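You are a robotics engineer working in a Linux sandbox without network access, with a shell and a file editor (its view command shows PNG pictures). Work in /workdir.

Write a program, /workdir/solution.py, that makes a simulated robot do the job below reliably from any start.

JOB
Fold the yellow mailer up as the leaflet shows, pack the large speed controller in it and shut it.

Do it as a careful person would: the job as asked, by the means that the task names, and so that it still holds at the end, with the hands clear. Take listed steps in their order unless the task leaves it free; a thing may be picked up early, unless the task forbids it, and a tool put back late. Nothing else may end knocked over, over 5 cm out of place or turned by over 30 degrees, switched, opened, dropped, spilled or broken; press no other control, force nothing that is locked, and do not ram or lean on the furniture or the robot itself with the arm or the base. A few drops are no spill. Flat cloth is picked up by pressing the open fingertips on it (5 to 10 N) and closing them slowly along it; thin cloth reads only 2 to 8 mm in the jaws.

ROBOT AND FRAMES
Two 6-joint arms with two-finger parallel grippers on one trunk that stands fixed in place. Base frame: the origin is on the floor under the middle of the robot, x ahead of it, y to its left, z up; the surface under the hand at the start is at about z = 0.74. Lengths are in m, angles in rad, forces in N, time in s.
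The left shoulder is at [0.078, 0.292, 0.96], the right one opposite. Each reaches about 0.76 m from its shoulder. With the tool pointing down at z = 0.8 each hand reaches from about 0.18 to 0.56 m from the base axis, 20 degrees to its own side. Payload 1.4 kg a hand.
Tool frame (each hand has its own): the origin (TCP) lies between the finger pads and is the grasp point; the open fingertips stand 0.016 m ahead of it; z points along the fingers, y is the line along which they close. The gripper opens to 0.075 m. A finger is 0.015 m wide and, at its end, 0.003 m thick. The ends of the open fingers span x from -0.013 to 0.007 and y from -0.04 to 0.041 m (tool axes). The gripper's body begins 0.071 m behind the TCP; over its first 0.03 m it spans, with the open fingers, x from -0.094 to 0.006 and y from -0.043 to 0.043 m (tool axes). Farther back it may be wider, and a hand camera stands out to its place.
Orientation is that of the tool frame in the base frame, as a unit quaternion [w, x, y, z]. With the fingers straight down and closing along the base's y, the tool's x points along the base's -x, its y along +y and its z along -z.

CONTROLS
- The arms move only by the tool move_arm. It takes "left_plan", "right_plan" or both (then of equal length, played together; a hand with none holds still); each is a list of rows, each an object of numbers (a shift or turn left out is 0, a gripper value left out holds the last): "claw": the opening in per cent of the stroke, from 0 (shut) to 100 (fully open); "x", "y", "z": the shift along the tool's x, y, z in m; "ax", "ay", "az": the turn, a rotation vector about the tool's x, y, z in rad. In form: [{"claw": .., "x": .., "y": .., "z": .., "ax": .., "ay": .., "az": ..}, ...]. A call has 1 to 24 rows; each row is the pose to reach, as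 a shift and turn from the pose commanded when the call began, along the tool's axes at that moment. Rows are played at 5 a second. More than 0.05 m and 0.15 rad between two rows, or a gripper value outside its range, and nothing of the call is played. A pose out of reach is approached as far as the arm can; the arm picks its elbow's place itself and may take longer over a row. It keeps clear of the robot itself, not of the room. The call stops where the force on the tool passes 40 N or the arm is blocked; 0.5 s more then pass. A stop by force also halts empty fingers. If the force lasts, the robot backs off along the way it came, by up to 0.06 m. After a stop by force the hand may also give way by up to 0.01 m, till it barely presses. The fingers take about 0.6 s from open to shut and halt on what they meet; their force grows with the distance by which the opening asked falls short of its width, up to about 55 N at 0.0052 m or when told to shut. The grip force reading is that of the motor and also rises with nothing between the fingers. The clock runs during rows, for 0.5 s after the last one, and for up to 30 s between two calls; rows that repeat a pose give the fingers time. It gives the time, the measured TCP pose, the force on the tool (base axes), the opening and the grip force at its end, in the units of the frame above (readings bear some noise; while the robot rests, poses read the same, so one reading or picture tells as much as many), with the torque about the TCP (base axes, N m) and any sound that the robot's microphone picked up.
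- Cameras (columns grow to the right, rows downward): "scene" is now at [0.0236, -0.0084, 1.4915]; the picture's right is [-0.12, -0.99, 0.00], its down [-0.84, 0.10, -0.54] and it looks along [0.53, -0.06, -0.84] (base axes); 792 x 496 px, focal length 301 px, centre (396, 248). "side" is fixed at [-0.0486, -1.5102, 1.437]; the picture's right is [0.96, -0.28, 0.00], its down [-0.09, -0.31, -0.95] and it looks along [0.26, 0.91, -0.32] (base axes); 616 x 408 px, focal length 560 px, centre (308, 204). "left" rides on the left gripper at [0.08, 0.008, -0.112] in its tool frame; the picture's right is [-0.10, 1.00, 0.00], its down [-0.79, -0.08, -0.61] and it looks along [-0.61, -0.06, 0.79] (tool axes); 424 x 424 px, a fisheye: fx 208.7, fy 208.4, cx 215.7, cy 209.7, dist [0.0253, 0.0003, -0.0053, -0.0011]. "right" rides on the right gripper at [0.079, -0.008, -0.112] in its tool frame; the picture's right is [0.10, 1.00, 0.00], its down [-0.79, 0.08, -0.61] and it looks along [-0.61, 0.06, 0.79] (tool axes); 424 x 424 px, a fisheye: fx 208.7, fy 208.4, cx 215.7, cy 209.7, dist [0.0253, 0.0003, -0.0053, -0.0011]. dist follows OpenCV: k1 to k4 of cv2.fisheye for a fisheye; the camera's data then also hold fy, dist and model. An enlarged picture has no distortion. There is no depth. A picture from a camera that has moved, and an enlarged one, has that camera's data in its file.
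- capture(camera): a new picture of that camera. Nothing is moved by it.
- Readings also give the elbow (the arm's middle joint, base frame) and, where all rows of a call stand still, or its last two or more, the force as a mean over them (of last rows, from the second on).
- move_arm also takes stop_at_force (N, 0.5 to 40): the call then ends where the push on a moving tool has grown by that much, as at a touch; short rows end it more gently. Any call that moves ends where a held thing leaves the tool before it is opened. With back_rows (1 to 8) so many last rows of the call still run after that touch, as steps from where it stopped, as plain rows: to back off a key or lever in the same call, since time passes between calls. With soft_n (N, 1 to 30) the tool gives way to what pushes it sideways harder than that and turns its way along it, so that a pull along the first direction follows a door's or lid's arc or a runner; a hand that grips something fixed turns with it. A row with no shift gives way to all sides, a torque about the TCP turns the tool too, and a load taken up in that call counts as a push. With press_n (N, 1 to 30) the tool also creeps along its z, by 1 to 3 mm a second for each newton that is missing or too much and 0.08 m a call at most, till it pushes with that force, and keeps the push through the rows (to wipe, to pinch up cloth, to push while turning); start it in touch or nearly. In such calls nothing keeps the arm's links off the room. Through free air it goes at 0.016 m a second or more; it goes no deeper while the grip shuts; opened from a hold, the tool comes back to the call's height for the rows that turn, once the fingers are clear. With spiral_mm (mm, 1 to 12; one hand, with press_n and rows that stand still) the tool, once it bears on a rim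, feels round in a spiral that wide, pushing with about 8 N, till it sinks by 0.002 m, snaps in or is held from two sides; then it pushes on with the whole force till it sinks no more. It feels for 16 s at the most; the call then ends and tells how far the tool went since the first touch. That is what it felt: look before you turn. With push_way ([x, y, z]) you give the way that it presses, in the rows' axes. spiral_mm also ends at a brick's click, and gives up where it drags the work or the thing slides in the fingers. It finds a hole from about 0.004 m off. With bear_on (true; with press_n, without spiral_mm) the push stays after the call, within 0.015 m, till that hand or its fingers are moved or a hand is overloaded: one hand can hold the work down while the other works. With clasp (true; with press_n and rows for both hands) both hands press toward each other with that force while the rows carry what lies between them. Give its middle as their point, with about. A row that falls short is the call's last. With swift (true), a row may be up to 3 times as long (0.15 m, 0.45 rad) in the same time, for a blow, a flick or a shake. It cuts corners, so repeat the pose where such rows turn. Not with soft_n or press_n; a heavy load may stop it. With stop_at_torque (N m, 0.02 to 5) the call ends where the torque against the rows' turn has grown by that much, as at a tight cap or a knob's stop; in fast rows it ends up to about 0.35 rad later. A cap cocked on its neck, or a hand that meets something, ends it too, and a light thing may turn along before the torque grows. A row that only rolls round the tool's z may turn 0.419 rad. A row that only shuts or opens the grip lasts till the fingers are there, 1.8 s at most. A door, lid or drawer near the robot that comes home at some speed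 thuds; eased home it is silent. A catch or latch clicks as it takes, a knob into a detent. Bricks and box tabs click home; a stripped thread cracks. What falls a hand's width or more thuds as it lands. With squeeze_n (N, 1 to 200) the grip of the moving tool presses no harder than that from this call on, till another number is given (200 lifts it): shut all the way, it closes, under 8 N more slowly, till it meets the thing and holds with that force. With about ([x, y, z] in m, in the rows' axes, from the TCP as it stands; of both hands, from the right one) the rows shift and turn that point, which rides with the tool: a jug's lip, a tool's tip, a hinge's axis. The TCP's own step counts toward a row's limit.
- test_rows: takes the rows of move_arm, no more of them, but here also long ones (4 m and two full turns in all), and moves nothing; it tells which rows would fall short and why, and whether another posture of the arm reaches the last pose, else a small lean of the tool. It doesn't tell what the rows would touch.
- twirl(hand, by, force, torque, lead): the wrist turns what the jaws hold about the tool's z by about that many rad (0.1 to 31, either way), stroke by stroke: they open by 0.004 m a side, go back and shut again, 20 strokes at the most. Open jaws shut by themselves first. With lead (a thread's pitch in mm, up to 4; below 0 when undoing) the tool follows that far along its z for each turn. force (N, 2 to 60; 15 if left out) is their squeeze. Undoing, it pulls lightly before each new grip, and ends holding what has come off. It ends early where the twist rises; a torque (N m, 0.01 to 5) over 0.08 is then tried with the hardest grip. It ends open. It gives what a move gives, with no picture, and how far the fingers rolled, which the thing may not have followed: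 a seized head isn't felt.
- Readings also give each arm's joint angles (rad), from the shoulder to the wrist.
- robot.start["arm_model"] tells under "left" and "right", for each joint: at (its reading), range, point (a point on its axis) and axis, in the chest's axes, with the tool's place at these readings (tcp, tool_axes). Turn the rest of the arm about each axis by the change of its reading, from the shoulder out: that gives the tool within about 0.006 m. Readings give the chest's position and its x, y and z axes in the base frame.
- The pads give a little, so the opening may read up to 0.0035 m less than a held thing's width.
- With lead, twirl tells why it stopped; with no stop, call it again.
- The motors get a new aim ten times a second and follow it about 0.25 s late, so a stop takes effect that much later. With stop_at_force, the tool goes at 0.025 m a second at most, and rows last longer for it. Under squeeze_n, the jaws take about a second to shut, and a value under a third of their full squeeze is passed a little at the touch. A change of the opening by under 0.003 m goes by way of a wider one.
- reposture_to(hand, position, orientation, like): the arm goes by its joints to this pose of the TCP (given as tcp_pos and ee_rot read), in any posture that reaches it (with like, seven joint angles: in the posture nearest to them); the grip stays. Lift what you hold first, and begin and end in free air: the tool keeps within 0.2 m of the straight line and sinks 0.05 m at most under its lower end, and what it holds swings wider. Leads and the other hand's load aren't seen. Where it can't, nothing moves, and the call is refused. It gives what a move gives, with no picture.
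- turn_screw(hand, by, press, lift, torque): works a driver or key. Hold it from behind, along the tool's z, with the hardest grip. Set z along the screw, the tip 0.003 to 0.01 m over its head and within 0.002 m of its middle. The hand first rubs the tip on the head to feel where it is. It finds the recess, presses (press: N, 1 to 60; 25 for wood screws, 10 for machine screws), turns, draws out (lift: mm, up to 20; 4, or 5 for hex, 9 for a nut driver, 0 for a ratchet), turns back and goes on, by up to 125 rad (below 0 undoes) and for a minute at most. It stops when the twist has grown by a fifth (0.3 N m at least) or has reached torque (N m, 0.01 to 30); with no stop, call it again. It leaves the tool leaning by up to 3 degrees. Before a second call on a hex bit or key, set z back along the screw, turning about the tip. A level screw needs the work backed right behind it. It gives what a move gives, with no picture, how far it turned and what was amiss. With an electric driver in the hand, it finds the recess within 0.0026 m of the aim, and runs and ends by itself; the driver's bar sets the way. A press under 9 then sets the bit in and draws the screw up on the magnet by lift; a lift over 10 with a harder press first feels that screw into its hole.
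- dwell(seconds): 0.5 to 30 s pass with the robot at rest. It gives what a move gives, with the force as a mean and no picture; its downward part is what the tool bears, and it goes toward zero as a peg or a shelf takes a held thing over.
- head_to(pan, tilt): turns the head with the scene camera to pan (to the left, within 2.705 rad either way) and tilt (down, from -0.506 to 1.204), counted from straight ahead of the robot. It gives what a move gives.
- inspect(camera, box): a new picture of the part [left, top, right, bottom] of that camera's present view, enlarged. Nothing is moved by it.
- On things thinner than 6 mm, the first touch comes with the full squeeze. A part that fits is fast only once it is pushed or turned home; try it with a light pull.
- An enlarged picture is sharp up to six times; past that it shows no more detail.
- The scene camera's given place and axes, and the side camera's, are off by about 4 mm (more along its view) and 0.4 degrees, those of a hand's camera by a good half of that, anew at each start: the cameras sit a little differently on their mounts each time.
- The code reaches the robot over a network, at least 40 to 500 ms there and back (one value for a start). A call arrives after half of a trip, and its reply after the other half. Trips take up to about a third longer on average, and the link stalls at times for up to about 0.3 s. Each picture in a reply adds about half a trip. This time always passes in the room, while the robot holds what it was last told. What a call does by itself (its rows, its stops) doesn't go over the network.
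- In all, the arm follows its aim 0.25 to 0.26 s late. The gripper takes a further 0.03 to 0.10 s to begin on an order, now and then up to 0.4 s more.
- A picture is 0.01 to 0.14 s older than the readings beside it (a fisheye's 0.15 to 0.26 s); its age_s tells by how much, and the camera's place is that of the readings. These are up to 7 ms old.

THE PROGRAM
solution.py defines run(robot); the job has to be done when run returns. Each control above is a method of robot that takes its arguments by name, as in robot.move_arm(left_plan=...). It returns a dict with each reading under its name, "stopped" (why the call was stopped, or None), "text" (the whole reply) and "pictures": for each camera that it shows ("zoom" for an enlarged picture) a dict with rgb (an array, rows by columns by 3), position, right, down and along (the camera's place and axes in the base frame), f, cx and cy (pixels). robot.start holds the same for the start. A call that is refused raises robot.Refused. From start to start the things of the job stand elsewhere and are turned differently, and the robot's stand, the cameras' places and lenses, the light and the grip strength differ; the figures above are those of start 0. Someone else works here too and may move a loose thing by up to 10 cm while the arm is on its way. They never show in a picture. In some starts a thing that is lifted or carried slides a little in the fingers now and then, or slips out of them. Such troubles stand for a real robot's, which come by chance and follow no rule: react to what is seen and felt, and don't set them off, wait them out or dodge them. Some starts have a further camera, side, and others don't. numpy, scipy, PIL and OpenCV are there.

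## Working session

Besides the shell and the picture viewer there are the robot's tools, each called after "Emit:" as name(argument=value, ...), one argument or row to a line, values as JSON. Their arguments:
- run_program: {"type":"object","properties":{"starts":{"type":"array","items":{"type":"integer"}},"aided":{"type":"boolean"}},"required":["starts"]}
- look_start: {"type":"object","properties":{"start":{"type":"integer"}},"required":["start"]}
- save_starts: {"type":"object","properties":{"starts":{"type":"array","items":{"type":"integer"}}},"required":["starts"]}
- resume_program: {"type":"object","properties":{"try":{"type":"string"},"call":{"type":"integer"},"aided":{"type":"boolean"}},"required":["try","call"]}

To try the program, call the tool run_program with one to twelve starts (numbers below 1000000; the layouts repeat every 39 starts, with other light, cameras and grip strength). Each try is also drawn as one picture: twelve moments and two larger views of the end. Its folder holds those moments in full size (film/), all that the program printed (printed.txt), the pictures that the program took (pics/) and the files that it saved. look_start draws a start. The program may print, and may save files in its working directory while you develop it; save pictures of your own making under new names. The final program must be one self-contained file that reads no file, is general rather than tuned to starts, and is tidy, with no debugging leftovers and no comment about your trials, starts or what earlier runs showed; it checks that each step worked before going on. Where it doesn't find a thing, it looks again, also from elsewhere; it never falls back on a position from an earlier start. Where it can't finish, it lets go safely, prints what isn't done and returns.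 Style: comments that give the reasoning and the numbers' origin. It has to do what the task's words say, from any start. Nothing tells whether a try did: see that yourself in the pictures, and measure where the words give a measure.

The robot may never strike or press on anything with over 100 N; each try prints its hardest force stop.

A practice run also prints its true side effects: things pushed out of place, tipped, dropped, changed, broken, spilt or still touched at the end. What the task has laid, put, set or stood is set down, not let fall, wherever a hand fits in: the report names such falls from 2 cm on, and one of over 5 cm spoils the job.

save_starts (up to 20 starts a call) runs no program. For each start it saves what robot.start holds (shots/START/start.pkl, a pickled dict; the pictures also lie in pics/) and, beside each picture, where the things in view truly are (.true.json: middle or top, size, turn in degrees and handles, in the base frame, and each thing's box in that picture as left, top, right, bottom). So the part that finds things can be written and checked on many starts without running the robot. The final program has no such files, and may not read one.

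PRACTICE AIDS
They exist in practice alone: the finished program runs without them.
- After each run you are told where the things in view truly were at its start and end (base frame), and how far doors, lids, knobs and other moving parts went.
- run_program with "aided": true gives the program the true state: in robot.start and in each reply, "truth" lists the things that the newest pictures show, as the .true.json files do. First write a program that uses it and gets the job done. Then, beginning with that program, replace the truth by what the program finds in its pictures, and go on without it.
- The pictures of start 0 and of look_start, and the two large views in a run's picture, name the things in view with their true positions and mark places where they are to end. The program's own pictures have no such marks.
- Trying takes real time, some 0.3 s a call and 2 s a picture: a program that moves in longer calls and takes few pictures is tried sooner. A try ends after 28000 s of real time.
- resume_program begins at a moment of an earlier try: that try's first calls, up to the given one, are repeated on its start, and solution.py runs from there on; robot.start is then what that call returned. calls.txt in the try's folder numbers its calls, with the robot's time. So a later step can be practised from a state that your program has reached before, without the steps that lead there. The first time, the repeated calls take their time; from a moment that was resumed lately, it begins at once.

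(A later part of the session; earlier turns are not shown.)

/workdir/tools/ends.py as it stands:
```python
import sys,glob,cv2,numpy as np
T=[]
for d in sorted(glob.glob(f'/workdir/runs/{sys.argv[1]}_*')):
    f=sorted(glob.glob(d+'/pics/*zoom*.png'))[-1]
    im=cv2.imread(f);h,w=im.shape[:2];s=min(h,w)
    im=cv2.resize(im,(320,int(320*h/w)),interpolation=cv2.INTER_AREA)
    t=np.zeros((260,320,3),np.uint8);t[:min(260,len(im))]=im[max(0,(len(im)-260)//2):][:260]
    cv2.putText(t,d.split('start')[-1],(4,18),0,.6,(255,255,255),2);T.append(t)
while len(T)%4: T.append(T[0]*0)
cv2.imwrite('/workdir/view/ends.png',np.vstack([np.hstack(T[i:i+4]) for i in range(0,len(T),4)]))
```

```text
truly, at the start (base frame, m): yellow mailer middle [0.301, 0.225, 0.741], turned -112.0 degrees; large speed controller middle [0.5, 0.01, 0.758], turned 150.0 degrees; yellow mailer inside top [0.305, 0.224, 0.743], turned -112.0 degrees; orange lead middle [0.32, -0.315, 0.743]; red lead middle [0.265, -0.315, 0.743]; orange plug middle [0.317, -0.431, 0.746], turned -180.0 degrees; blue lead middle [0.375, -0.315, 0.743]; yellow mailer left inner wall middle [0.364, 0.382, 0.741], turned to -0.0 degrees (shut 90.0, open 0.0); red plug middle [0.262, -0.429, 0.746], turned -180.0 degrees; blue plug middle [0.372, -0.431, 0.746], turned -180.0 degrees; yellow mailer left wall top middle [0.353, 0.355, 0.741], turned to -0.0 degrees (shut 90.0, open 0.0); yellow mailer left front ear middle [0.268, 0.348, 0.741], turned to -0.0 degrees (shut 90.0, open 0.0); yellow mailer left outer wall middle [0.342, 0.327, 0.741], turned to -0.0 degrees (shut 90.0, open 0.0); orange plug middle [0.317, -0.198, 0.746], turned 0.0 degrees; red plug middle [0.262, -0.201, 0.746], turned 0.0 degrees; blue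 plug middle [0.372, -0.198, 0.746], turned 0.0 degrees
truly, at the end (base frame, m): yellow mailer middle [0.404, 0.069, 0.741], turned -85.0 degrees; large speed controller middle [0.408, 0.067, 0.761], turned 97.0 degrees; yellow mailer inside top [0.408, 0.069, 0.743], turned -85.0 degrees; red plug middle [0.262, -0.429, 0.746], turned -180.0 degrees; orange plug middle [0.317, -0.431, 0.746], turned -180.0 degrees; red lead middle [0.265, -0.315, 0.743]; orange lead middle [0.32, -0.315, 0.743]; blue plug middle [0.372, -0.431, 0.746], turned -180.0 degrees; blue lead middle [0.375, -0.315, 0.743]; red plug middle [0.262, -0.201, 0.746], turned 0.0 degrees; orange plug middle [0.317, -0.198, 0.746], turned 0.0 degrees; yellow mailer left wall top middle [0.396, 0.149, 0.795], turned to 85.5 degrees (shut 90.0, open 0.0); blue plug middle [0.372, -0.198, 0.746], turned 0.0 degrees; yellow mailer left front ear middle [0.367, 0.146, 0.767], turned to 89.4 degrees (shut 90.0, open 0.0); yellow mailer left outer wall middle [0.396, 0.152, 0.768], turned to 89.5 degrees (shut 90.0, open 0.0); yellow mailer left inner wall middle [0.396, 0.145, 0.769], turned to 93.7 degrees (shut 90.0, open 0.0)
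truly, parts that move: yellow mailer left inner wall turns from 90 (shut) to 0 (open) degrees: -0 at the start, -0 to 104.5 on the way, 93.7 at the end; yellow mailer left wall top turns from 90 (shut) to 0 (open) degrees: -0 at the start, -2.8 to 98.4 on the way, 85.5 at the end; yellow mailer left front ear turns from 90 (shut) to 0 (open) degrees: -0 at the start, -21.2 to 147.4 on the way, 89.4 at the end; yellow mailer left outer wall turns from 90 (shut) to 0 (open) degrees: -0 at the start, -1.3 to 90.5 on the way, 89.5 at the end; yellow mailer front wall turns from 90 (shut) to 0 (open) degrees: 0 at the start, 0 to 143.9 on the way, 89.1 at the end; yellow mailer left back ear turns from 90 (shut) to 0 (open) degrees: 0 at the start, -27.8 to 157.8 on the way, 89.4 at the end; yellow mailer back wall turns from 90 (shut) to 0 (open) degrees: -0 at the start, -0 to 148.4 on the way, 91.3 at the end; yellow mailer lid turns from 90 (shut) to 0 (open) degrees: -0 at the start, -4.9 to 91.3 on the way, 91.2 at the end
The mailer is folded, the speed controller is in it and the lid is shut.

start 218: the program ran to its end; ended at 1310 s after 539 calls; force stops 1, the hardest at 40 N; side effects: none; picture: runs/113_start218/film.png
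truly, at the start (base frame, m): yellow mailer middle [0.326, 0.329, 0.741], turned -105.0 degrees; large speed controller middle [0.286, -0.036, 0.758], turned -164.0 degrees; yellow mailer inside top [0.33, 0.328, 0.743], turned -105.0 degrees; yellow mailer front wall middle [0.251, 0.349, 0.741], turned to 0.0 degrees (shut 90.0, open 0.0); yellow mailer right inner wall middle [0.281, 0.166, 0.741], turned to -0.0 degrees (shut 90.0, open 0.0); yellow mailer left front ear middle [0.279, 0.448, 0.741], turned to -0.0 degrees (shut 90.0, open 0.0); yellow mailer right wall top middle [0.289, 0.194, 0.741], turned to -0.0 degrees (shut 90.0, open 0.0); yellow mailer right front ear middle [0.225, 0.251, 0.741], turned to -0.0 degrees (shut 90.0, open 0.0); yellow mailer left outer wall middle [0.355, 0.435, 0.741], turned to -0.0 degrees (shut 90.0, open 0.0); yellow mailer right outer wall middle [0.297, 0.223, 0.741], turned to -0.0 degrees (shut 90.0, open 0.0); yellow mailer back wall middle [0.401, 0.308, 0.741], turned to -0.0 degrees (shut 90.0, open 0.0); yellow mailer left wall top middle [0.363, 0.463, 0.741], turned to -0.0 degrees (shut 90.0, open 0.0); yellow mailer left back ear middle [0.427, 0.407, 0.741], turned to 0.0 degrees (shut 90.0, open 0.0); yellow mailer right back ear middle [0.373, 0.21, 0.741], turned to 0.0 degrees (shut 90.0, open 0.0); yellow mailer left inner wall middle [0.371, 0.491, 0.741], turned to -0.0 degrees (shut 90.0, open 0.0); orange plug middle [0.267, -0.199, 0.746], turned 0.0 degrees
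truly, at the end (base frame, m): yellow mailer middle [0.409, 0.079, 0.741], turned -83.0 degrees; large speed controller middle [0.412, 0.081, 0.761], turned 97.0 degrees; yellow mailer inside top [0.413, 0.08, 0.743], turned -83.0 degrees; orange plug middle [0.267, -0.431, 0.746], turned 180.0 degrees; blue plug middle [0.322, -0.431, 0.746], turned 180.0 degrees; orange lead middle [0.27, -0.315, 0.743]; blue lead middle [0.325, -0.315, 0.743]; red plug middle [0.212, -0.429, 0.746], turned 180.0 degrees; red lead middle [0.215, -0.315, 0.743]; orange plug middle [0.267, -0.199, 0.746], turned 0.0 degrees; blue plug middle [0.322, -0.199, 0.746], turned 0.0 degrees; red plug middle [0.212, -0.201, 0.746], turned 0.0 degrees; yellow mailer left wall top middle [0.398, 0.159, 0.795], turned to 85.3 degrees (shut 90.0, open 0.0); yellow mailer left front ear middle [0.369, 0.155, 0.767], turned to 89.4 degrees (shut 90.0, open 0.0); yellow mailer left outer wall middle [0.398, 0.162, 0.768], turned to 89.5 degrees (shut 90.0, open 0.0); yellow mailer left inner wall middle [0.399, 0.155, 0.769], turned to 93.9 degrees (shut 90.0, open 0.0)
truly, parts that move: yellow mailer front wall turns from 90 (shut) to 0 (open) degrees: 0 at the start, 0 to 146.9 on the way, 89 at the end; yellow mailer right inner wall turns from 90 (shut) to 0 (open) degrees: -0 at the start, -0 to 109.4 on the way, 94.6 at the end; yellow mailer left front ear turns from 90 (shut) to 0 (open) degrees: -0 at the start, -27.9 to 151.8 on the way, 89.4 at the end; yellow mailer right wall top turns from 90 (shut) to 0 (open) degrees: -0 at the start, -3.8 to 98 on the way, 84.6 at the end; yellow mailer right front ear turns from 90 (shut) to 0 (open) degrees: -0 at the start, -27.9 to 149.9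 on the way, 89.4 at the end; yellow mailer left outer wall turns from 90 (shut) to 0 (open) degrees: -0 at the start, -1.3 to 90.5 on the way, 89.5 at the end; yellow mailer right outer wall turns from 90 (shut) to 0 (open) degrees: -0 at the start, -1.7 to 90.5 on the way, 89.5 at the end; yellow mailer back wall turns from 90 (shut) to 0 (open) degrees: -0 at the start, -0 to 147.6 on the way, 91.4 at the end
The mailer is folded, the speed controller is in it and the lid is shut.

start 221: the program ran to its end; ended at 1300 s after 493 calls; force stops 0; side effects: none; picture: runs/113_start221/film.png
truly, at the start (base frame, m): yellow mailer middle [0.267, 0.003, 0.741], turned -97.0 degrees; large speed controller middle [0.489, -0.249, 0.758], turned 83.0 degrees; yellow mailer inside top [0.271, 0.002, 0.743], turned -97.0 degrees; yellow mailer left back ear middle [0.355, 0.095, 0.741], turned to 0.0 degrees (shut 90.0, open 0.0); yellow mailer left outer wall middle [0.28, 0.112, 0.741], turned to -0.0 degrees (shut 90.0, open 0.0); yellow mailer left wall top middle [0.284, 0.142, 0.741], turned to -0.0 degrees (shut 90.0, open 0.0); yellow mailer back wall middle [0.345, -0.006, 0.741], turned to -0.0 degrees (shut 90.0, open 0.0); yellow mailer left inner wall middle [0.287, 0.171, 0.741], turned to -0.0 degrees (shut 90.0, open 0.0); yellow mailer left lid wing middle [0.432, 0.075, 0.741], turned to 0.0 degrees (shut 90.0, open 0.0); yellow mailer left front ear middle [0.203, 0.114, 0.741], turned to -0.0 degrees (shut 90.0, open 0.0); yellow mailer lid middle [0.42, -0.016, 0.741], turned to -0.0 degrees (shut 90.0, open 0.0); yellow mailer right inner wall middle [0.247, -0.165, 0.741], turned to -0.0 degrees (shut 90.0, open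 0.0); blue plug middle [0.322, -0.399, 0.746], turned 0.0 degrees; yellow mailer right back ear middle [0.331, -0.108, 0.741], turned to 0.0 degrees (shut 90.0, open 0.0); yellow mailer front wall middle [0.19, 0.012, 0.741], turned to 0.0 degrees (shut 90.0, open 0.0); yellow mailer right wall top middle [0.25, -0.136, 0.741], turned to -0.0 degrees (shut 90.0, open 0.0)
truly, at the end (base frame, m): yellow mailer middle [0.399, 0.076, 0.741], turned -83.0 degrees; large speed controller middle [0.402, 0.075, 0.761], turned 98.0 degrees; yellow mailer inside top [0.403, 0.077, 0.743], turned -83.0 degrees; orange plug middle [0.267, -0.399, 0.746], turned 0.0 degrees; blue plug middle [0.322, -0.399, 0.746], turned 0.0 degrees; red plug middle [0.212, -0.401, 0.746], turned 0.0 degrees; orange lead middle [0.27, -0.515, 0.743]; blue lead middle [0.325, -0.515, 0.743]; red lead middle [0.215, -0.515, 0.743]; yellow mailer left wall top middle [0.389, 0.156, 0.795], turned to 85.9 degrees (shut 90.0, open 0.0); yellow mailer left front ear middle [0.359, 0.152, 0.767], turned to 89.4 degrees (shut 90.0, open 0.0); yellow mailer left outer wall middle [0.388, 0.159, 0.768], turned to 89.5 degrees (shut 90.0, open 0.0); yellow mailer left inner wall middle [0.389, 0.152, 0.769], turned to 93.3 degrees (shut 90.0, open 0.0); yellow mailer left lid wing middle [0.39, 0.147, 0.773], turned to 94.0 degrees (shut 90.0, open 0.0); yellow mailer left back ear middle [0.417, 0.159, 0.766], turned to 89.4 degrees (shut 90.0, open 0.0); orange plug middle [0.267, -0.631, 0.746], turned 180.0 degrees
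truly, parts that move: yellow mailer left back ear turns from 90 (shut) to 0 (open) degrees: 0 at the start, -27.8 to 154 on the way, 89.4 at the end; yellow mailer left outer wall turns from 90 (shut) to 0 (open) degrees: -0 at the start, -1.4 to 90.5 on the way, 89.5 at the end; yellow mailer left wall top turns from 90 (shut) to 0 (open) degrees: -0 at the start, -3 to 98.8 on the way, 85.9 at the end; yellow mailer back wall turns from 90 (shut) to 0 (open) degrees: -0 at the start, -0 to 148.2 on the way, 91.4 at the end; yellow mailer left inner wall turns from 90 (shut) to 0 (open) degrees: -0 at the start, -0.1 to 106.5 on the way, 93.3 at the end; yellow mailer left lid wing turns from 90 (shut) to 0 (open) degrees: 0 at the start, 0 to 163.8 on the way, 94 at the end; yellow mailer left front ear turns from 90 (shut) to 0 (open) degrees: -0 at the start, -28.1 to 151.9 on the way, 89.4 at the end; yellow mailer lid turns from 90 (shut) to 0 (open) degrees: -0 at the start, -3.5 to 91.2 on the way, 91.2 at the end
The mailer is folded, the speed controller is in it and the lid is shut.

start 224: the program ran to its end; ended at 1256 s after 491 calls; force stops 0; side effects: none; picture: runs/113_start224/film.png
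truly, at the start (base frame, m): yellow mailer middle [0.428, 0.113, 0.741], turned 12.0 degrees; large speed controller middle [0.48, -0.231, 0.758], turned 161.0 degrees; yellow mailer inside top [0.427, 0.117, 0.743], turned 12.0 degrees; orange lead middle [0.32, -0.465, 0.743]; blue lead middle [0.375, -0.465, 0.743]; orange plug middle [0.317, -0.581, 0.746], turned -180.0 degrees; blue plug middle [0.372, -0.581, 0.746], turned -180.0 degrees; red lead middle [0.265, -0.465, 0.743]; red plug middle [0.262, -0.579, 0.746], turned -180.0 degrees; yellow mailer left lid wing middle [0.306, 0.245, 0.741], turned to 0.0 degrees (shut 90.0, open 0.0); yellow mailer left back ear middle [0.312, 0.166, 0.741], turned to 0.0 degrees (shut 90.0, open 0.0); yellow mailer lid middle [0.395, 0.264, 0.741], turned to -0.0 degrees (shut 90.0, open 0.0); yellow mailer back wall middle [0.411, 0.19, 0.741], turned to -0.0 degrees (shut 90.0, open 0.0); orange plug middle [0.317, -0.348, 0.746], turned 0.0 degrees; blue plug middle [0.372, -0.348, 0.746], turned 0.0 degrees; red plug middle [0.262, -0.351, 0.746], turned 0.0 degrees
truly, at the end (base frame, m): yellow mailer middle [0.401, 0.068, 0.741], turned -83.0 degrees; large speed controller middle [0.406, 0.069, 0.761], turned -173.0 degrees; yellow mailer inside top [0.405, 0.069, 0.743], turned -83.0 degrees; red plug middle [0.262, -0.351, 0.746], turned 0.0 degrees; orange plug middle [0.317, -0.348, 0.746], turned 0.0 degrees; red lead middle [0.265, -0.465, 0.743]; blue plug middle [0.372, -0.348, 0.746], turned 0.0 degrees; orange lead middle [0.32, -0.465, 0.743]; blue lead middle [0.375, -0.465, 0.743]; red plug middle [0.262, -0.579, 0.746], turned -180.0 degrees; orange plug middle [0.317, -0.581, 0.746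], turned -180.0 degrees; yellow mailer left wall top middle [0.392, 0.148, 0.795], turned to 85.8 degrees (shut 90.0, open 0.0); blue plug middle [0.372, -0.581, 0.746], turned -180.0 degrees; yellow mailer left front ear middle [0.363, 0.144, 0.767], turned to 89.4 degrees (shut 90.0, open 0.0); yellow mailer left outer wall middle [0.391, 0.151, 0.768], turned to 89.5 degrees (shut 90.0, open 0.0); yellow mailer left inner wall middle [0.392, 0.144, 0.769], turned to 93.4 degrees (shut 90.0, open 0.0)
truly, parts that move: yellow mailer left lid wing turns from 90 (shut) to 0 (open) degrees: 0 at the start, 0 to 164.3 on the way, 93.3 at the end; yellow mailer left back ear turns from 90 (shut) to 0 (open) degrees: 0 at the start, -25.4 to 152.9 on the way, 89.4 at the end; yellow mailer lid turns from 90 (shut) to 0 (open) degrees: -0 at the start, -3.8 to 91.4 on the way, 91.4 at the end; yellow mailer back wall turns from 90 (shut) to 0 (open) degrees: -0 at the start, -0 to 147.2 on the way, 91.2 at the end; yellow mailer tuck flap turns from 90 (shut) to 0 (open) degrees: -0 at the start, -5.2 to 118.9 on the way, 88.1 at the end; yellow mailer front wall turns from 90 (shut) to 0 (open) degrees: 0 at the start, 0 to 142.2 on the way, 89.3 at the end; yellow mailer right outer wall turns from 90 (shut) to 0 (open) degrees: -0 at the start, -1.3 to 90.5 on the way, 89.5 at the end; yellow mailer right front ear turns from 90 (shut) to 0 (open) degrees: -0 at the start, -16.6 to 149.4 on the way, 89.4 at the end
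The mailer is folded, the speed controller is in it and the lid is shut.

start 227: the program ran to its end; ended at 1275 s after 485 calls; force stops 0; side effects: none; picture: runs/113_start227/film.png
truly, at the start (base frame, m): yellow mailer middle [0.429, 0.141, 0.741], turned -111.0 degrees; large speed controller middle [0.546, -0.133, 0.758], turned -125.0 degrees; yellow mailer inside top [0.433, 0.14, 0.743], turned -111.0 degrees; orange lead middle [0.37, -0.465, 0.743]; red lead middle [0.315, -0.465, 0.743]; blue lead middle [0.425, -0.465, 0.743]; orange plug middle [0.367, -0.581, 0.746], turned -180.0 degrees; red plug middle [0.312, -0.579, 0.746], turned -180.0 degrees; blue plug middle [0.422, -0.581, 0.746], turned -180.0 degrees; orange plug middle [0.367, -0.348, 0.746], turned 0.0 degrees; red plug middle [0.312, -0.351, 0.746], turned 0.0 degrees; blue plug middle [0.422, -0.348, 0.746], turned 0.0 degrees; yellow mailer front wall middle [0.357, 0.169, 0.741], turned to 0.0 degrees (shut 90.0, open 0.0); yellow mailer left front ear middle [0.395, 0.264, 0.741], turned to -0.0 degrees (shut 90.0, open 0.0); yellow mailer left outer wall middle [0.469, 0.244, 0.741], turned to -0.0 degrees (shut 90.0, open 0.0); yellow mailer left wall top middle [0.48, 0.272, 0.741], turned to -0.0 degrees (shut 90.0, open 0.0)
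truly, at the end (base frame, m): yellow mailer middle [0.397, 0.08, 0.741], turned -83.0 degrees; large speed controller middle [0.403, 0.081, 0.761], turned -173.0 degrees; yellow mailer inside top [0.401, 0.081, 0.743], turned -83.0 degrees; red plug middle [0.312, -0.351, 0.746], turned 0.0 degrees; orange plug middle [0.367, -0.348, 0.746], turned 0.0 degrees; red lead middle [0.315, -0.465, 0.743]; orange lead middle [0.37, -0.465, 0.743]; blue plug middle [0.422, -0.348, 0.746], turned 0.0 degrees; blue lead middle [0.425, -0.465, 0.743]; yellow mailer left wall top middle [0.387, 0.16, 0.795], turned to 85.3 degrees (shut 90.0, open 0.0); red plug middle [0.312, -0.579, 0.746], turned -180.0 degrees; yellow mailer left front ear middle [0.358, 0.156, 0.767], turned to 89.4 degrees (shut 90.0, open 0.0); orange plug middle [0.367, -0.581, 0.746], turned -180.0 degrees; yellow mailer left outer wall middle [0.387, 0.163, 0.768], turned to 89.5 degrees (shut 90.0, open 0.0); yellow mailer left inner wall middle [0.387, 0.156, 0.769], turned to 93.9 degrees (shut 90.0, open 0.0); yellow mailer left lid wing middle [0.389, 0.15, 0.773], turned to 94.9 degrees (shut 90.0, open 0.0)
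truly, parts that move: yellow mailer front wall turns from 90 (shut) to 0 (open) degrees: 0 at the start, 0 to 147.4 on the way, 89.1 at the end; yellow mailer left front ear turns from 90 (shut) to 0 (open) degrees: -0 at the start, -30 to 152.3 on the way, 89.4 at the end; yellow mailer left outer wall turns from 90 (shut) to 0 (open) degrees: -0 at the start, -1.7 to 90.4 on the way, 89.5 at the end; yellow mailer left wall top turns from 90 (shut) to 0 (open) degrees: -0 at the start, -3.4 to 98.1 on the way, 85.3 at the end; yellow mailer left inner wall turns from 90 (shut) to 0 (open) degrees: -0 at the start, -0 to 106.2 on the way, 93.9 at the end; yellow mailer back wall turns from 90 (shut) to 0 (open) degrees: 0 at the start, 0 to 146.3 on the way, 91.4 at the end; yellow mailer left back ear turns from 90 (shut) to 0 (open) degrees: 0 at the start, -23.2 to 155.3 on the way, 89.4 at the end; yellow mailer right back ear turns from 90 (shut) to 0 (open) degrees: 0 at the start, -23.2 to 153.8 on the way, 89.4 at the end
The mailer is folded, the speed controller is in it and the lid is shut.

start 230: the program ran to its end; ended at 1132 s after 464 calls; force stops 0; side effects: none; picture: runs/113_start230/film.png
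truly, at the start (base frame, m): yellow mailer middle [0.32, 0.068, 0.741], turned -63.0 degrees; large speed controller middle [0.483, -0.074, 0.758], turned -171.0 degrees; yellow mailer inside top [0.324, 0.07, 0.743], turned -63.0 degrees; blue plug middle [0.372, -0.531, 0.746], turned -180.0 degrees; orange plug middle [0.317, -0.531, 0.746], turned -180.0 degrees; orange lead middle [0.32, -0.415, 0.743]; blue lead middle [0.375, -0.415, 0.743]; red plug middle [0.262, -0.529, 0.746], turned -180.0 degrees; red lead middle [0.265, -0.415, 0.743]; yellow mailer left back ear middle [0.342, 0.194, 0.741], turned to 0.0 degrees (shut 90.0, open 0.0); yellow mailer left outer wall middle [0.27, 0.166, 0.741], turned to -0.0 degrees (shut 90.0, open 0.0); yellow mailer left wall top middle [0.257, 0.193, 0.741], turned to -0.0 degrees (shut 90.0, open 0.0); yellow mailer left lid wing middle [0.417, 0.219, 0.741], turned to 0.0 degrees (shut 90.0, open 0.0); yellow mailer left inner wall middle [0.244, 0.218, 0.741], turned to -0.0 degrees (shut 90.0, open 0.0); yellow mailer back wall middle [0.39, 0.103, 0.741], turned to -0.0 degrees (shut 90.0, open 0.0); blue plug middle [0.372, -0.298, 0.746], turned 0.0 degrees
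truly, at the end (base frame, m): yellow mailer middle [0.39, 0.066, 0.741], turned -84.0 degrees; large speed controller middle [0.398, 0.063, 0.761], turned -171.0 degrees; yellow mailer inside top [0.394, 0.067, 0.743], turned -84.0 degrees; red lead middle [0.265, -0.415, 0.743]; orange lead middle [0.32, -0.415, 0.743]; red plug middle [0.262, -0.301, 0.746], turned 0.0 degrees; orange plug middle [0.317, -0.298, 0.746], turned 0.0 degrees; blue lead middle [0.375, -0.415, 0.743]; blue plug middle [0.372, -0.298, 0.746], turned 0.0 degrees; red plug middle [0.262, -0.529, 0.746], turned -180.0 degrees; orange plug middle [0.317, -0.531, 0.746], turned -180.0 degrees; blue plug middle [0.372, -0.531, 0.746], turned -180.0 degrees; yellow mailer left wall top middle [0.382, 0.146, 0.795], turned to 85.7 degrees (shut 90.0, open 0.0); yellow mailer left front ear middle [0.352, 0.143, 0.767], turned to 89.4 degrees (shut 90.0, open 0.0); yellow mailer left outer wall middle [0.382, 0.15, 0.768], turned to 89.5 degrees (shut 90.0, open 0.0); yellow mailer left inner wall middle [0.382, 0.142, 0.769], turned to 93.5 degrees (shut 90.0, open 0.0)
truly, parts that move: yellow mailer left back ear turns from 90 (shut) to 0 (open) degrees: 0 at the start, -26.3 to 154.2 on the way, 89.4 at the end; yellow mailer left outer wall turns from 90 (shut) to 0 (open) degrees: -0 at the start, -1 to 90.5 on the way, 89.5 at the end; yellow mailer left wall top turns from 90 (shut) to 0 (open) degrees: -0 at the start, -2.6 to 98.6 on the way, 85.7 at the end; yellow mailer left lid wing turns from 90 (shut) to 0 (open) degrees: 0 at the start, 0 to 167.9 on the way, 93.9 at the end; yellow mailer left inner wall turns from 90 (shut) to 0 (open) degrees: -0 at the start, -0.1 to 108.5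 on the way, 93.5 at the end; yellow mailer back wall turns from 90 (shut) to 0 (open) degrees: -0 at the start, -0 to 147.5 on the way, 91.4 at the end; yellow mailer right back ear turns from 90 (shut) to 0 (open) degrees: 0 at the start, -26.3 to 154.9 on the way, 89.4 at the end; yellow mailer right outer wall turns from 90 (shut) to 0 (open) degrees: -0 at the start, -1.4 to 90.5 on the way, 89.5 at the end
The mailer is folded, the speed controller is in it and the lid is shut.
```

```bash
cd /workdir && cat src/*.py | cmp - solution.py && echo same && wc -l solution.py && python3 tools/ends.py 113
```

```text
same
2052 solution.py
```

View /workdir/view/ends.png

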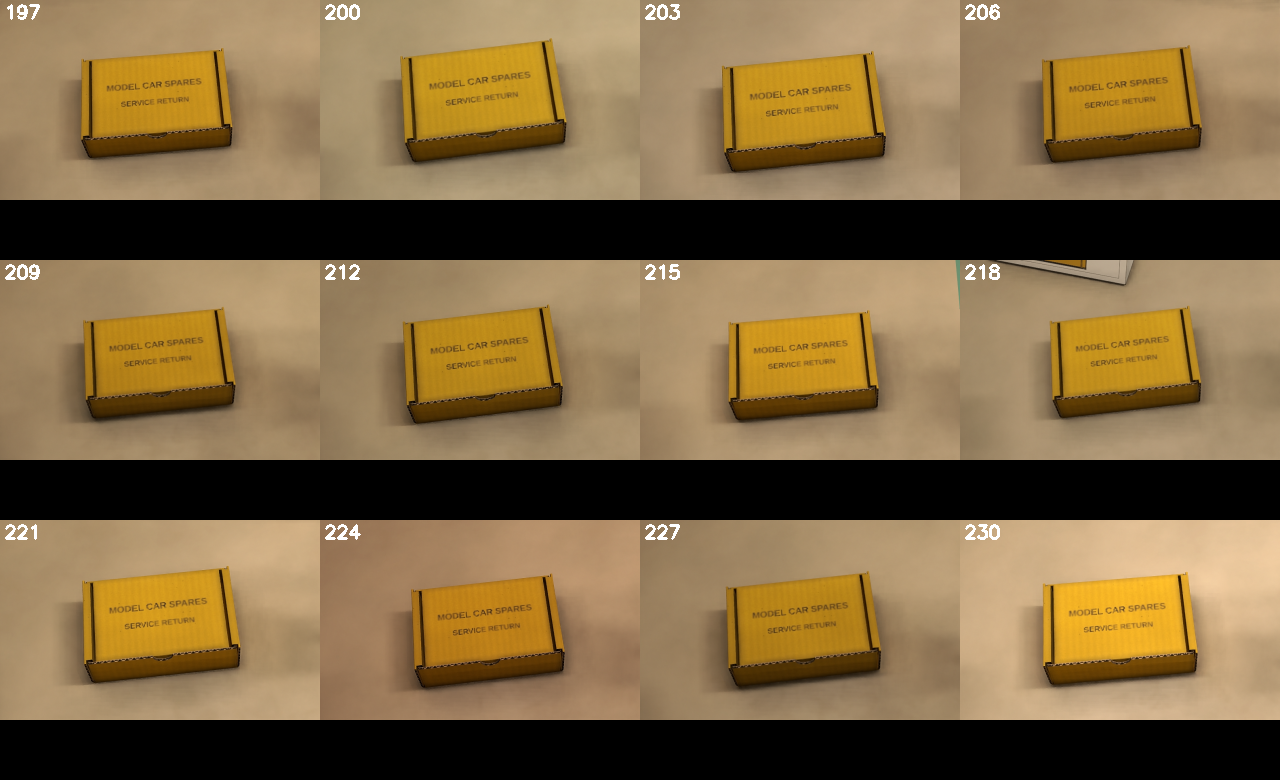

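Emit:
run_program(
  starts=[231,232,233,265,268,304,307,411,528,645,762,879],
)

```text
start 231: the program ran to its end; ended at 1443 s after 525 calls; force stops 0; side effects: none; picture: runs/114_start231/film.png
truly, at the start (base frame, m): yellow mailer middle [0.326, 0.185, 0.741], turned -132.0 degrees; large speed controller middle [0.348, -0.143, 0.758], turned 153.0 degrees; yellow mailer inside top [0.329, 0.183, 0.743], turned -132.0 degrees; yellow mailer right back ear middle [0.314, 0.058, 0.741], turned to 0.0 degrees (shut 90.0, open 0.0); yellow mailer right lid wing middle [0.379, 0.014, 0.741], turned to 0.0 degrees (shut 90.0, open 0.0); yellow mailer right inner wall middle [0.212, 0.061, 0.741], turned to -0.0 degrees (shut 90.0, open 0.0); yellow mailer right wall top middle [0.232, 0.082, 0.741], turned to -0.0 degrees (shut 90.0, open 0.0); yellow mailer front wall middle [0.269, 0.238, 0.741], turned to 0.0 degrees (shut 90.0, open 0.0); yellow mailer right outer wall middle [0.252, 0.104, 0.741], turned to -0.0 degrees (shut 90.0, open 0.0); yellow mailer left outer wall middle [0.4, 0.267, 0.741], turned to -0.0 degrees (shut 90.0, open 0.0); yellow mailer left front ear middle [0.338, 0.313, 0.741], turned to -0.0 degrees (shut 90.0, open 0.0); yellow mailer left wall top middle [0.42, 0.289, 0.741], turned to -0.0 degrees (shut 90.0, open 0.0); yellow mailer back wall middle [0.384, 0.133, 0.741], turned to -0.0 degrees (shut 90.0, open 0.0); yellow mailer left back ear middle [0.452, 0.209, 0.741], turned to 0.0 degrees (shut 90.0, open 0.0); yellow mailer left inner wall middle [0.44, 0.31, 0.741], turned to -0.0 degrees (shut 90.0, open 0.0); yellow mailer right front ear middle [0.201, 0.161, 0.741], turned to -0.0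 degrees (shut 90.0, open 0.0)
truly, at the end (base frame, m): yellow mailer middle [0.398, 0.082, 0.741], turned -84.0 degrees; large speed controller middle [0.406, 0.077, 0.761], turned -169.0 degrees; yellow mailer inside top [0.402, 0.082, 0.743], turned -84.0 degrees; orange lead middle [0.27, -0.415, 0.743]; blue lead middle [0.325, -0.415, 0.743]; red lead middle [0.215, -0.415, 0.743]; orange plug middle [0.267, -0.299, 0.746], turned 0.0 degrees; blue plug middle [0.322, -0.299, 0.746], turned 0.0 degrees; red plug middle [0.212, -0.301, 0.746], turned 0.0 degrees; orange plug middle [0.267, -0.531, 0.746], turned 180.0 degrees; blue plug middle [0.322, -0.531, 0.746], turned 180.0 degrees; red plug middle [0.212, -0.529, 0.746], turned 180.0 degrees; yellow mailer left wall top middle [0.389, 0.162, 0.795], turned to 85.6 degrees (shut 90.0, open 0.0); yellow mailer left front ear middle [0.36, 0.159, 0.767], turned to 89.4 degrees (shut 90.0, open 0.0); yellow mailer left outer wall middle [0.389, 0.165, 0.768], turned to 89.5 degrees (shut 90.0, open 0.0); yellow mailer left inner wall middle [0.39, 0.158, 0.769], turned to 93.6 degrees (shut 90.0, open 0.0)
truly, parts that move: yellow mailer right back ear turns from 90 (shut) to 0 (open) degrees: 0 at the start, -23.3 to 154.1 on the way, 89.4 at the end; yellow mailer right lid wing turns from 90 (shut) to 0 (open) degrees: 0 at the start, 0 to 165.9 on the way, 94.2 at the end; yellow mailer right inner wall turns from 90 (shut) to 0 (open) degrees: -0 at the start, -0.1 to 112.6 on the way, 94 at the end; yellow mailer right wall top turns from 90 (shut) to 0 (open) degrees: -0 at the start, -3.9 to 97.3 on the way, 85.2 at the end; yellow mailer front wall turns from 90 (shut) to 0 (open) degrees: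 0 at the start, 0 to 142.4 on the way, 89.3 at the end; yellow mailer right outer wall turns from 90 (shut) to 0 (open) degrees: -0 at the start, -1.8 to 90.5 on the way, 89.5 at the end; yellow mailer left outer wall turns from 90 (shut) to 0 (open) degrees: -0 at the start, -1.7 to 90.5 on the way, 89.5 at the end; yellow mailer left front ear turns from 90 (shut) to 0 (open) degrees: -0 at the start, -17.2 to 151.7 on the way, 89.4 at the end
The mailer is folded, the speed controller is in it and the lid is shut.

start 232: the program ran to its end; ended at 1244 s after 513 calls; force stops 0; side effects: none; picture: runs/114_start232/film.png
truly, at the start (base frame, m): yellow mailer middle [0.369, 0.15, 0.741], turned 7.0 degrees; large speed controller middle [0.354, -0.073, 0.758], turned -14.0 degrees; yellow mailer inside top [0.368, 0.154, 0.743], turned 7.0 degrees; yellow mailer left front ear middle [0.277, 0.062, 0.741], turned to -0.0 degrees (shut 90.0, open 0.0); orange plug middle [0.267, -0.198, 0.746], turned 0.0 degrees; blue plug middle [0.322, -0.198, 0.746], turned 0.0 degrees; red plug middle [0.212, -0.201, 0.746], turned 0.0 degrees; yellow mailer front wall middle [0.378, 0.073, 0.741], turned to 0.0 degrees (shut 90.0, open 0.0); yellow mailer back wall middle [0.36, 0.228, 0.741], turned to -0.0 degrees (shut 90.0, open 0.0); yellow mailer left back ear middle [0.258, 0.214, 0.741], turned to 0.0 degrees (shut 90.0, open 0.0); yellow mailer lid middle [0.351, 0.304, 0.741], turned to -0.0 degrees (shut 90.0, open 0.0); yellow mailer left lid wing middle [0.26, 0.293, 0.741], turned to 0.0 degrees (shut 90.0, open 0.0); yellow mailer left outer wall middle [0.26, 0.137, 0.741], turned to -0.0 degrees (shut 90.0, open 0.0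); yellow mailer left wall top middle [0.23, 0.134, 0.741], turned to -0.0 degrees (shut 90.0, open 0.0); yellow mailer left inner wall middle [0.201, 0.13, 0.741], turned to -0.0 degrees (shut 90.0, open 0.0); yellow mailer tuck flap middle [0.342, 0.376, 0.741], turned to -0.0 degrees (shut 90.0, open 0.0)
truly, at the end (base frame, m): yellow mailer middle [0.392, 0.048, 0.741], turned -81.0 degrees; large speed controller middle [0.403, 0.047, 0.761], turned 11.0 degrees; yellow mailer inside top [0.396, 0.048, 0.743], turned -81.0 degrees; orange plug middle [0.267, -0.431, 0.746], turned -180.0 degrees; blue plug middle [0.322, -0.431, 0.746], turned -180.0 degrees; orange lead middle [0.27, -0.315, 0.743]; red plug middle [0.212, -0.429, 0.746], turned -180.0 degrees; blue lead middle [0.325, -0.315, 0.743]; red lead middle [0.215, -0.315, 0.743]; orange plug middle [0.267, -0.198, 0.746], turned 0.0 degrees; blue plug middle [0.322, -0.198, 0.746], turned 0.0 degrees; red plug middle [0.212, -0.201, 0.746], turned 0.0 degrees; yellow mailer left lid wing middle [0.407, 0.121, 0.843], turned to 94.8 degrees (shut 90.0, open 0.0); yellow mailer left wall top middle [0.38, 0.127, 0.795], turned to 86.1 degrees (shut 90.0, open 0.0); yellow mailer left front ear middle [0.349, 0.122, 0.768], turned to 89.4 degrees (shut 90.0, open 0.0); yellow mailer left outer wall middle [0.379, 0.13, 0.768], turned to 89.5 degrees (shut 90.0, open 0.0)
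truly, parts that move: yellow mailer left front ear turns from 90 (shut) to 0 (open) degrees: -0 at the start, -27.9 to 148 on the way, 89.4 at the end; yellow mailer front wall turns from 90 (shut) to 0 (open) degrees: 0 at the start, -0.1 to 146.5 on the way, 86.7 at the end; yellow mailer back wall turns from 90 (shut) to 0 (open) degrees: -0 at the start, -0 to 147.6 on the way, 91.4 at the end; yellow mailer left back ear turns from 90 (shut) to 0 (open) degrees: 0 at the start, -26.8 to 153.8 on the way, 89.4 at the end; yellow mailer lid turns from 90 (shut) to 0 (open) degrees: -0 at the start, -4.2 to 16.1 on the way, 4.2 at the end; yellow mailer left lid wing turns from 90 (shut) to 0 (open) degrees: 0 at the start, 0 to 168.1 on the way, 94.8 at the end; yellow mailer left outer wall turns from 90 (shut) to 0 (open) degrees: -0 at the start, -1.7 to 90.5 on the way, 89.5 at the end; yellow mailer left wall top turns from 90 (shut) to 0 (open) degrees: -0 at the start, -3.4 to 98.2 on the way, 86.1 at the end
The mailer is folded, the speed controller is in it and the lid is shut.

start 233: the program ran to its end; ended at 1256 s after 514 calls; force stops 0; side effects: none; picture: runs/114_start233/film.png
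truly, at the start (base frame, m): yellow mailer middle [0.324, 0.1, 0.741], turned -109.0 degrees; large speed controller middle [0.373, -0.14, 0.758], turned -157.0 degrees; yellow mailer inside top [0.328, 0.098, 0.743], turned -109.0 degrees; yellow mailer left outer wall middle [0.36, 0.204, 0.741], turned to -0.0 degrees (shut 90.0, open 0.0); yellow mailer left wall top middle [0.37, 0.232, 0.741], turned to -0.0 degrees (shut 90.0, open 0.0); yellow mailer left back ear middle [0.43, 0.171, 0.741], turned to 0.0 degrees (shut 90.0, open 0.0); yellow mailer left front ear middle [0.285, 0.221, 0.741], turned to -0.0 degrees (shut 90.0, open 0.0); yellow mailer back wall middle [0.398, 0.074, 0.741], turned to -0.0 degrees (shut 90.0, open 0.0); yellow mailer left inner wall middle [0.38, 0.259, 0.741], turned to -0.0 degrees (shut 90.0, open 0.0); yellow mailer front wall middle [0.251, 0.125, 0.741], turned to 0.0 degrees (shut 90.0, open 0.0); yellow mailer right inner wall middle [0.269, -0.06, 0.741], turned to -0.0 degrees (shut 90.0, open 0.0); yellow mailer right wall top middle [0.278, -0.032, 0.741], turned to -0.0 degrees (shut 90.0, open 0.0); yellow mailer right back ear middle [0.363, -0.022, 0.741], turned to 0.0 degrees (shut 90.0, open 0.0); yellow mailer left lid wing middle [0.501, 0.135, 0.741], turned to 0.0 degrees (shut 90.0, open 0.0); yellow mailer right outer wall middle [0.288, -0.004, 0.741], turned to -0.0 degrees (shut 90.0, open 0.0); yellow mailer lid middle [0.47, 0.049, 0.741], turned to -0.0 degrees (shut 90.0, open 0.0)
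truly, at the end (base frame, m): yellow mailer middle [0.397, 0.066, 0.741], turned -84.0 degrees; large speed controller middle [0.406, 0.06, 0.761], turned -172.0 degrees; yellow mailer inside top [0.401, 0.066, 0.743], turned -84.0 degrees; orange plug middle [0.267, -0.349, 0.746], turned 0.0 degrees; blue plug middle [0.322, -0.349, 0.746], turned 0.0 degrees; red plug middle [0.212, -0.351, 0.746], turned 0.0 degrees; orange lead middle [0.27, -0.465, 0.743]; blue lead middle [0.325, -0.465, 0.743]; red lead middle [0.215, -0.465, 0.743]; orange plug middle [0.267, -0.581, 0.746], turned 180.0 degrees; blue plug middle [0.322, -0.581, 0.746], turned 180.0 degrees; red plug middle [0.212, -0.579, 0.746], turned 180.0 degrees; yellow mailer left wall top middle [0.389, 0.146, 0.795], turned to 85.6 degrees (shut 90.0, open 0.0); yellow mailer left front ear middle [0.36, 0.143, 0.767], turned to 89.4 degrees (shut 90.0, open 0.0); yellow mailer left outer wall middle [0.389, 0.149, 0.768], turned to 89.5 degrees (shut 90.0, open 0.0); yellow mailer left inner wall middle [0.389, 0.142, 0.769], turned to 93.6 degrees (shut 90.0, open 0.0)
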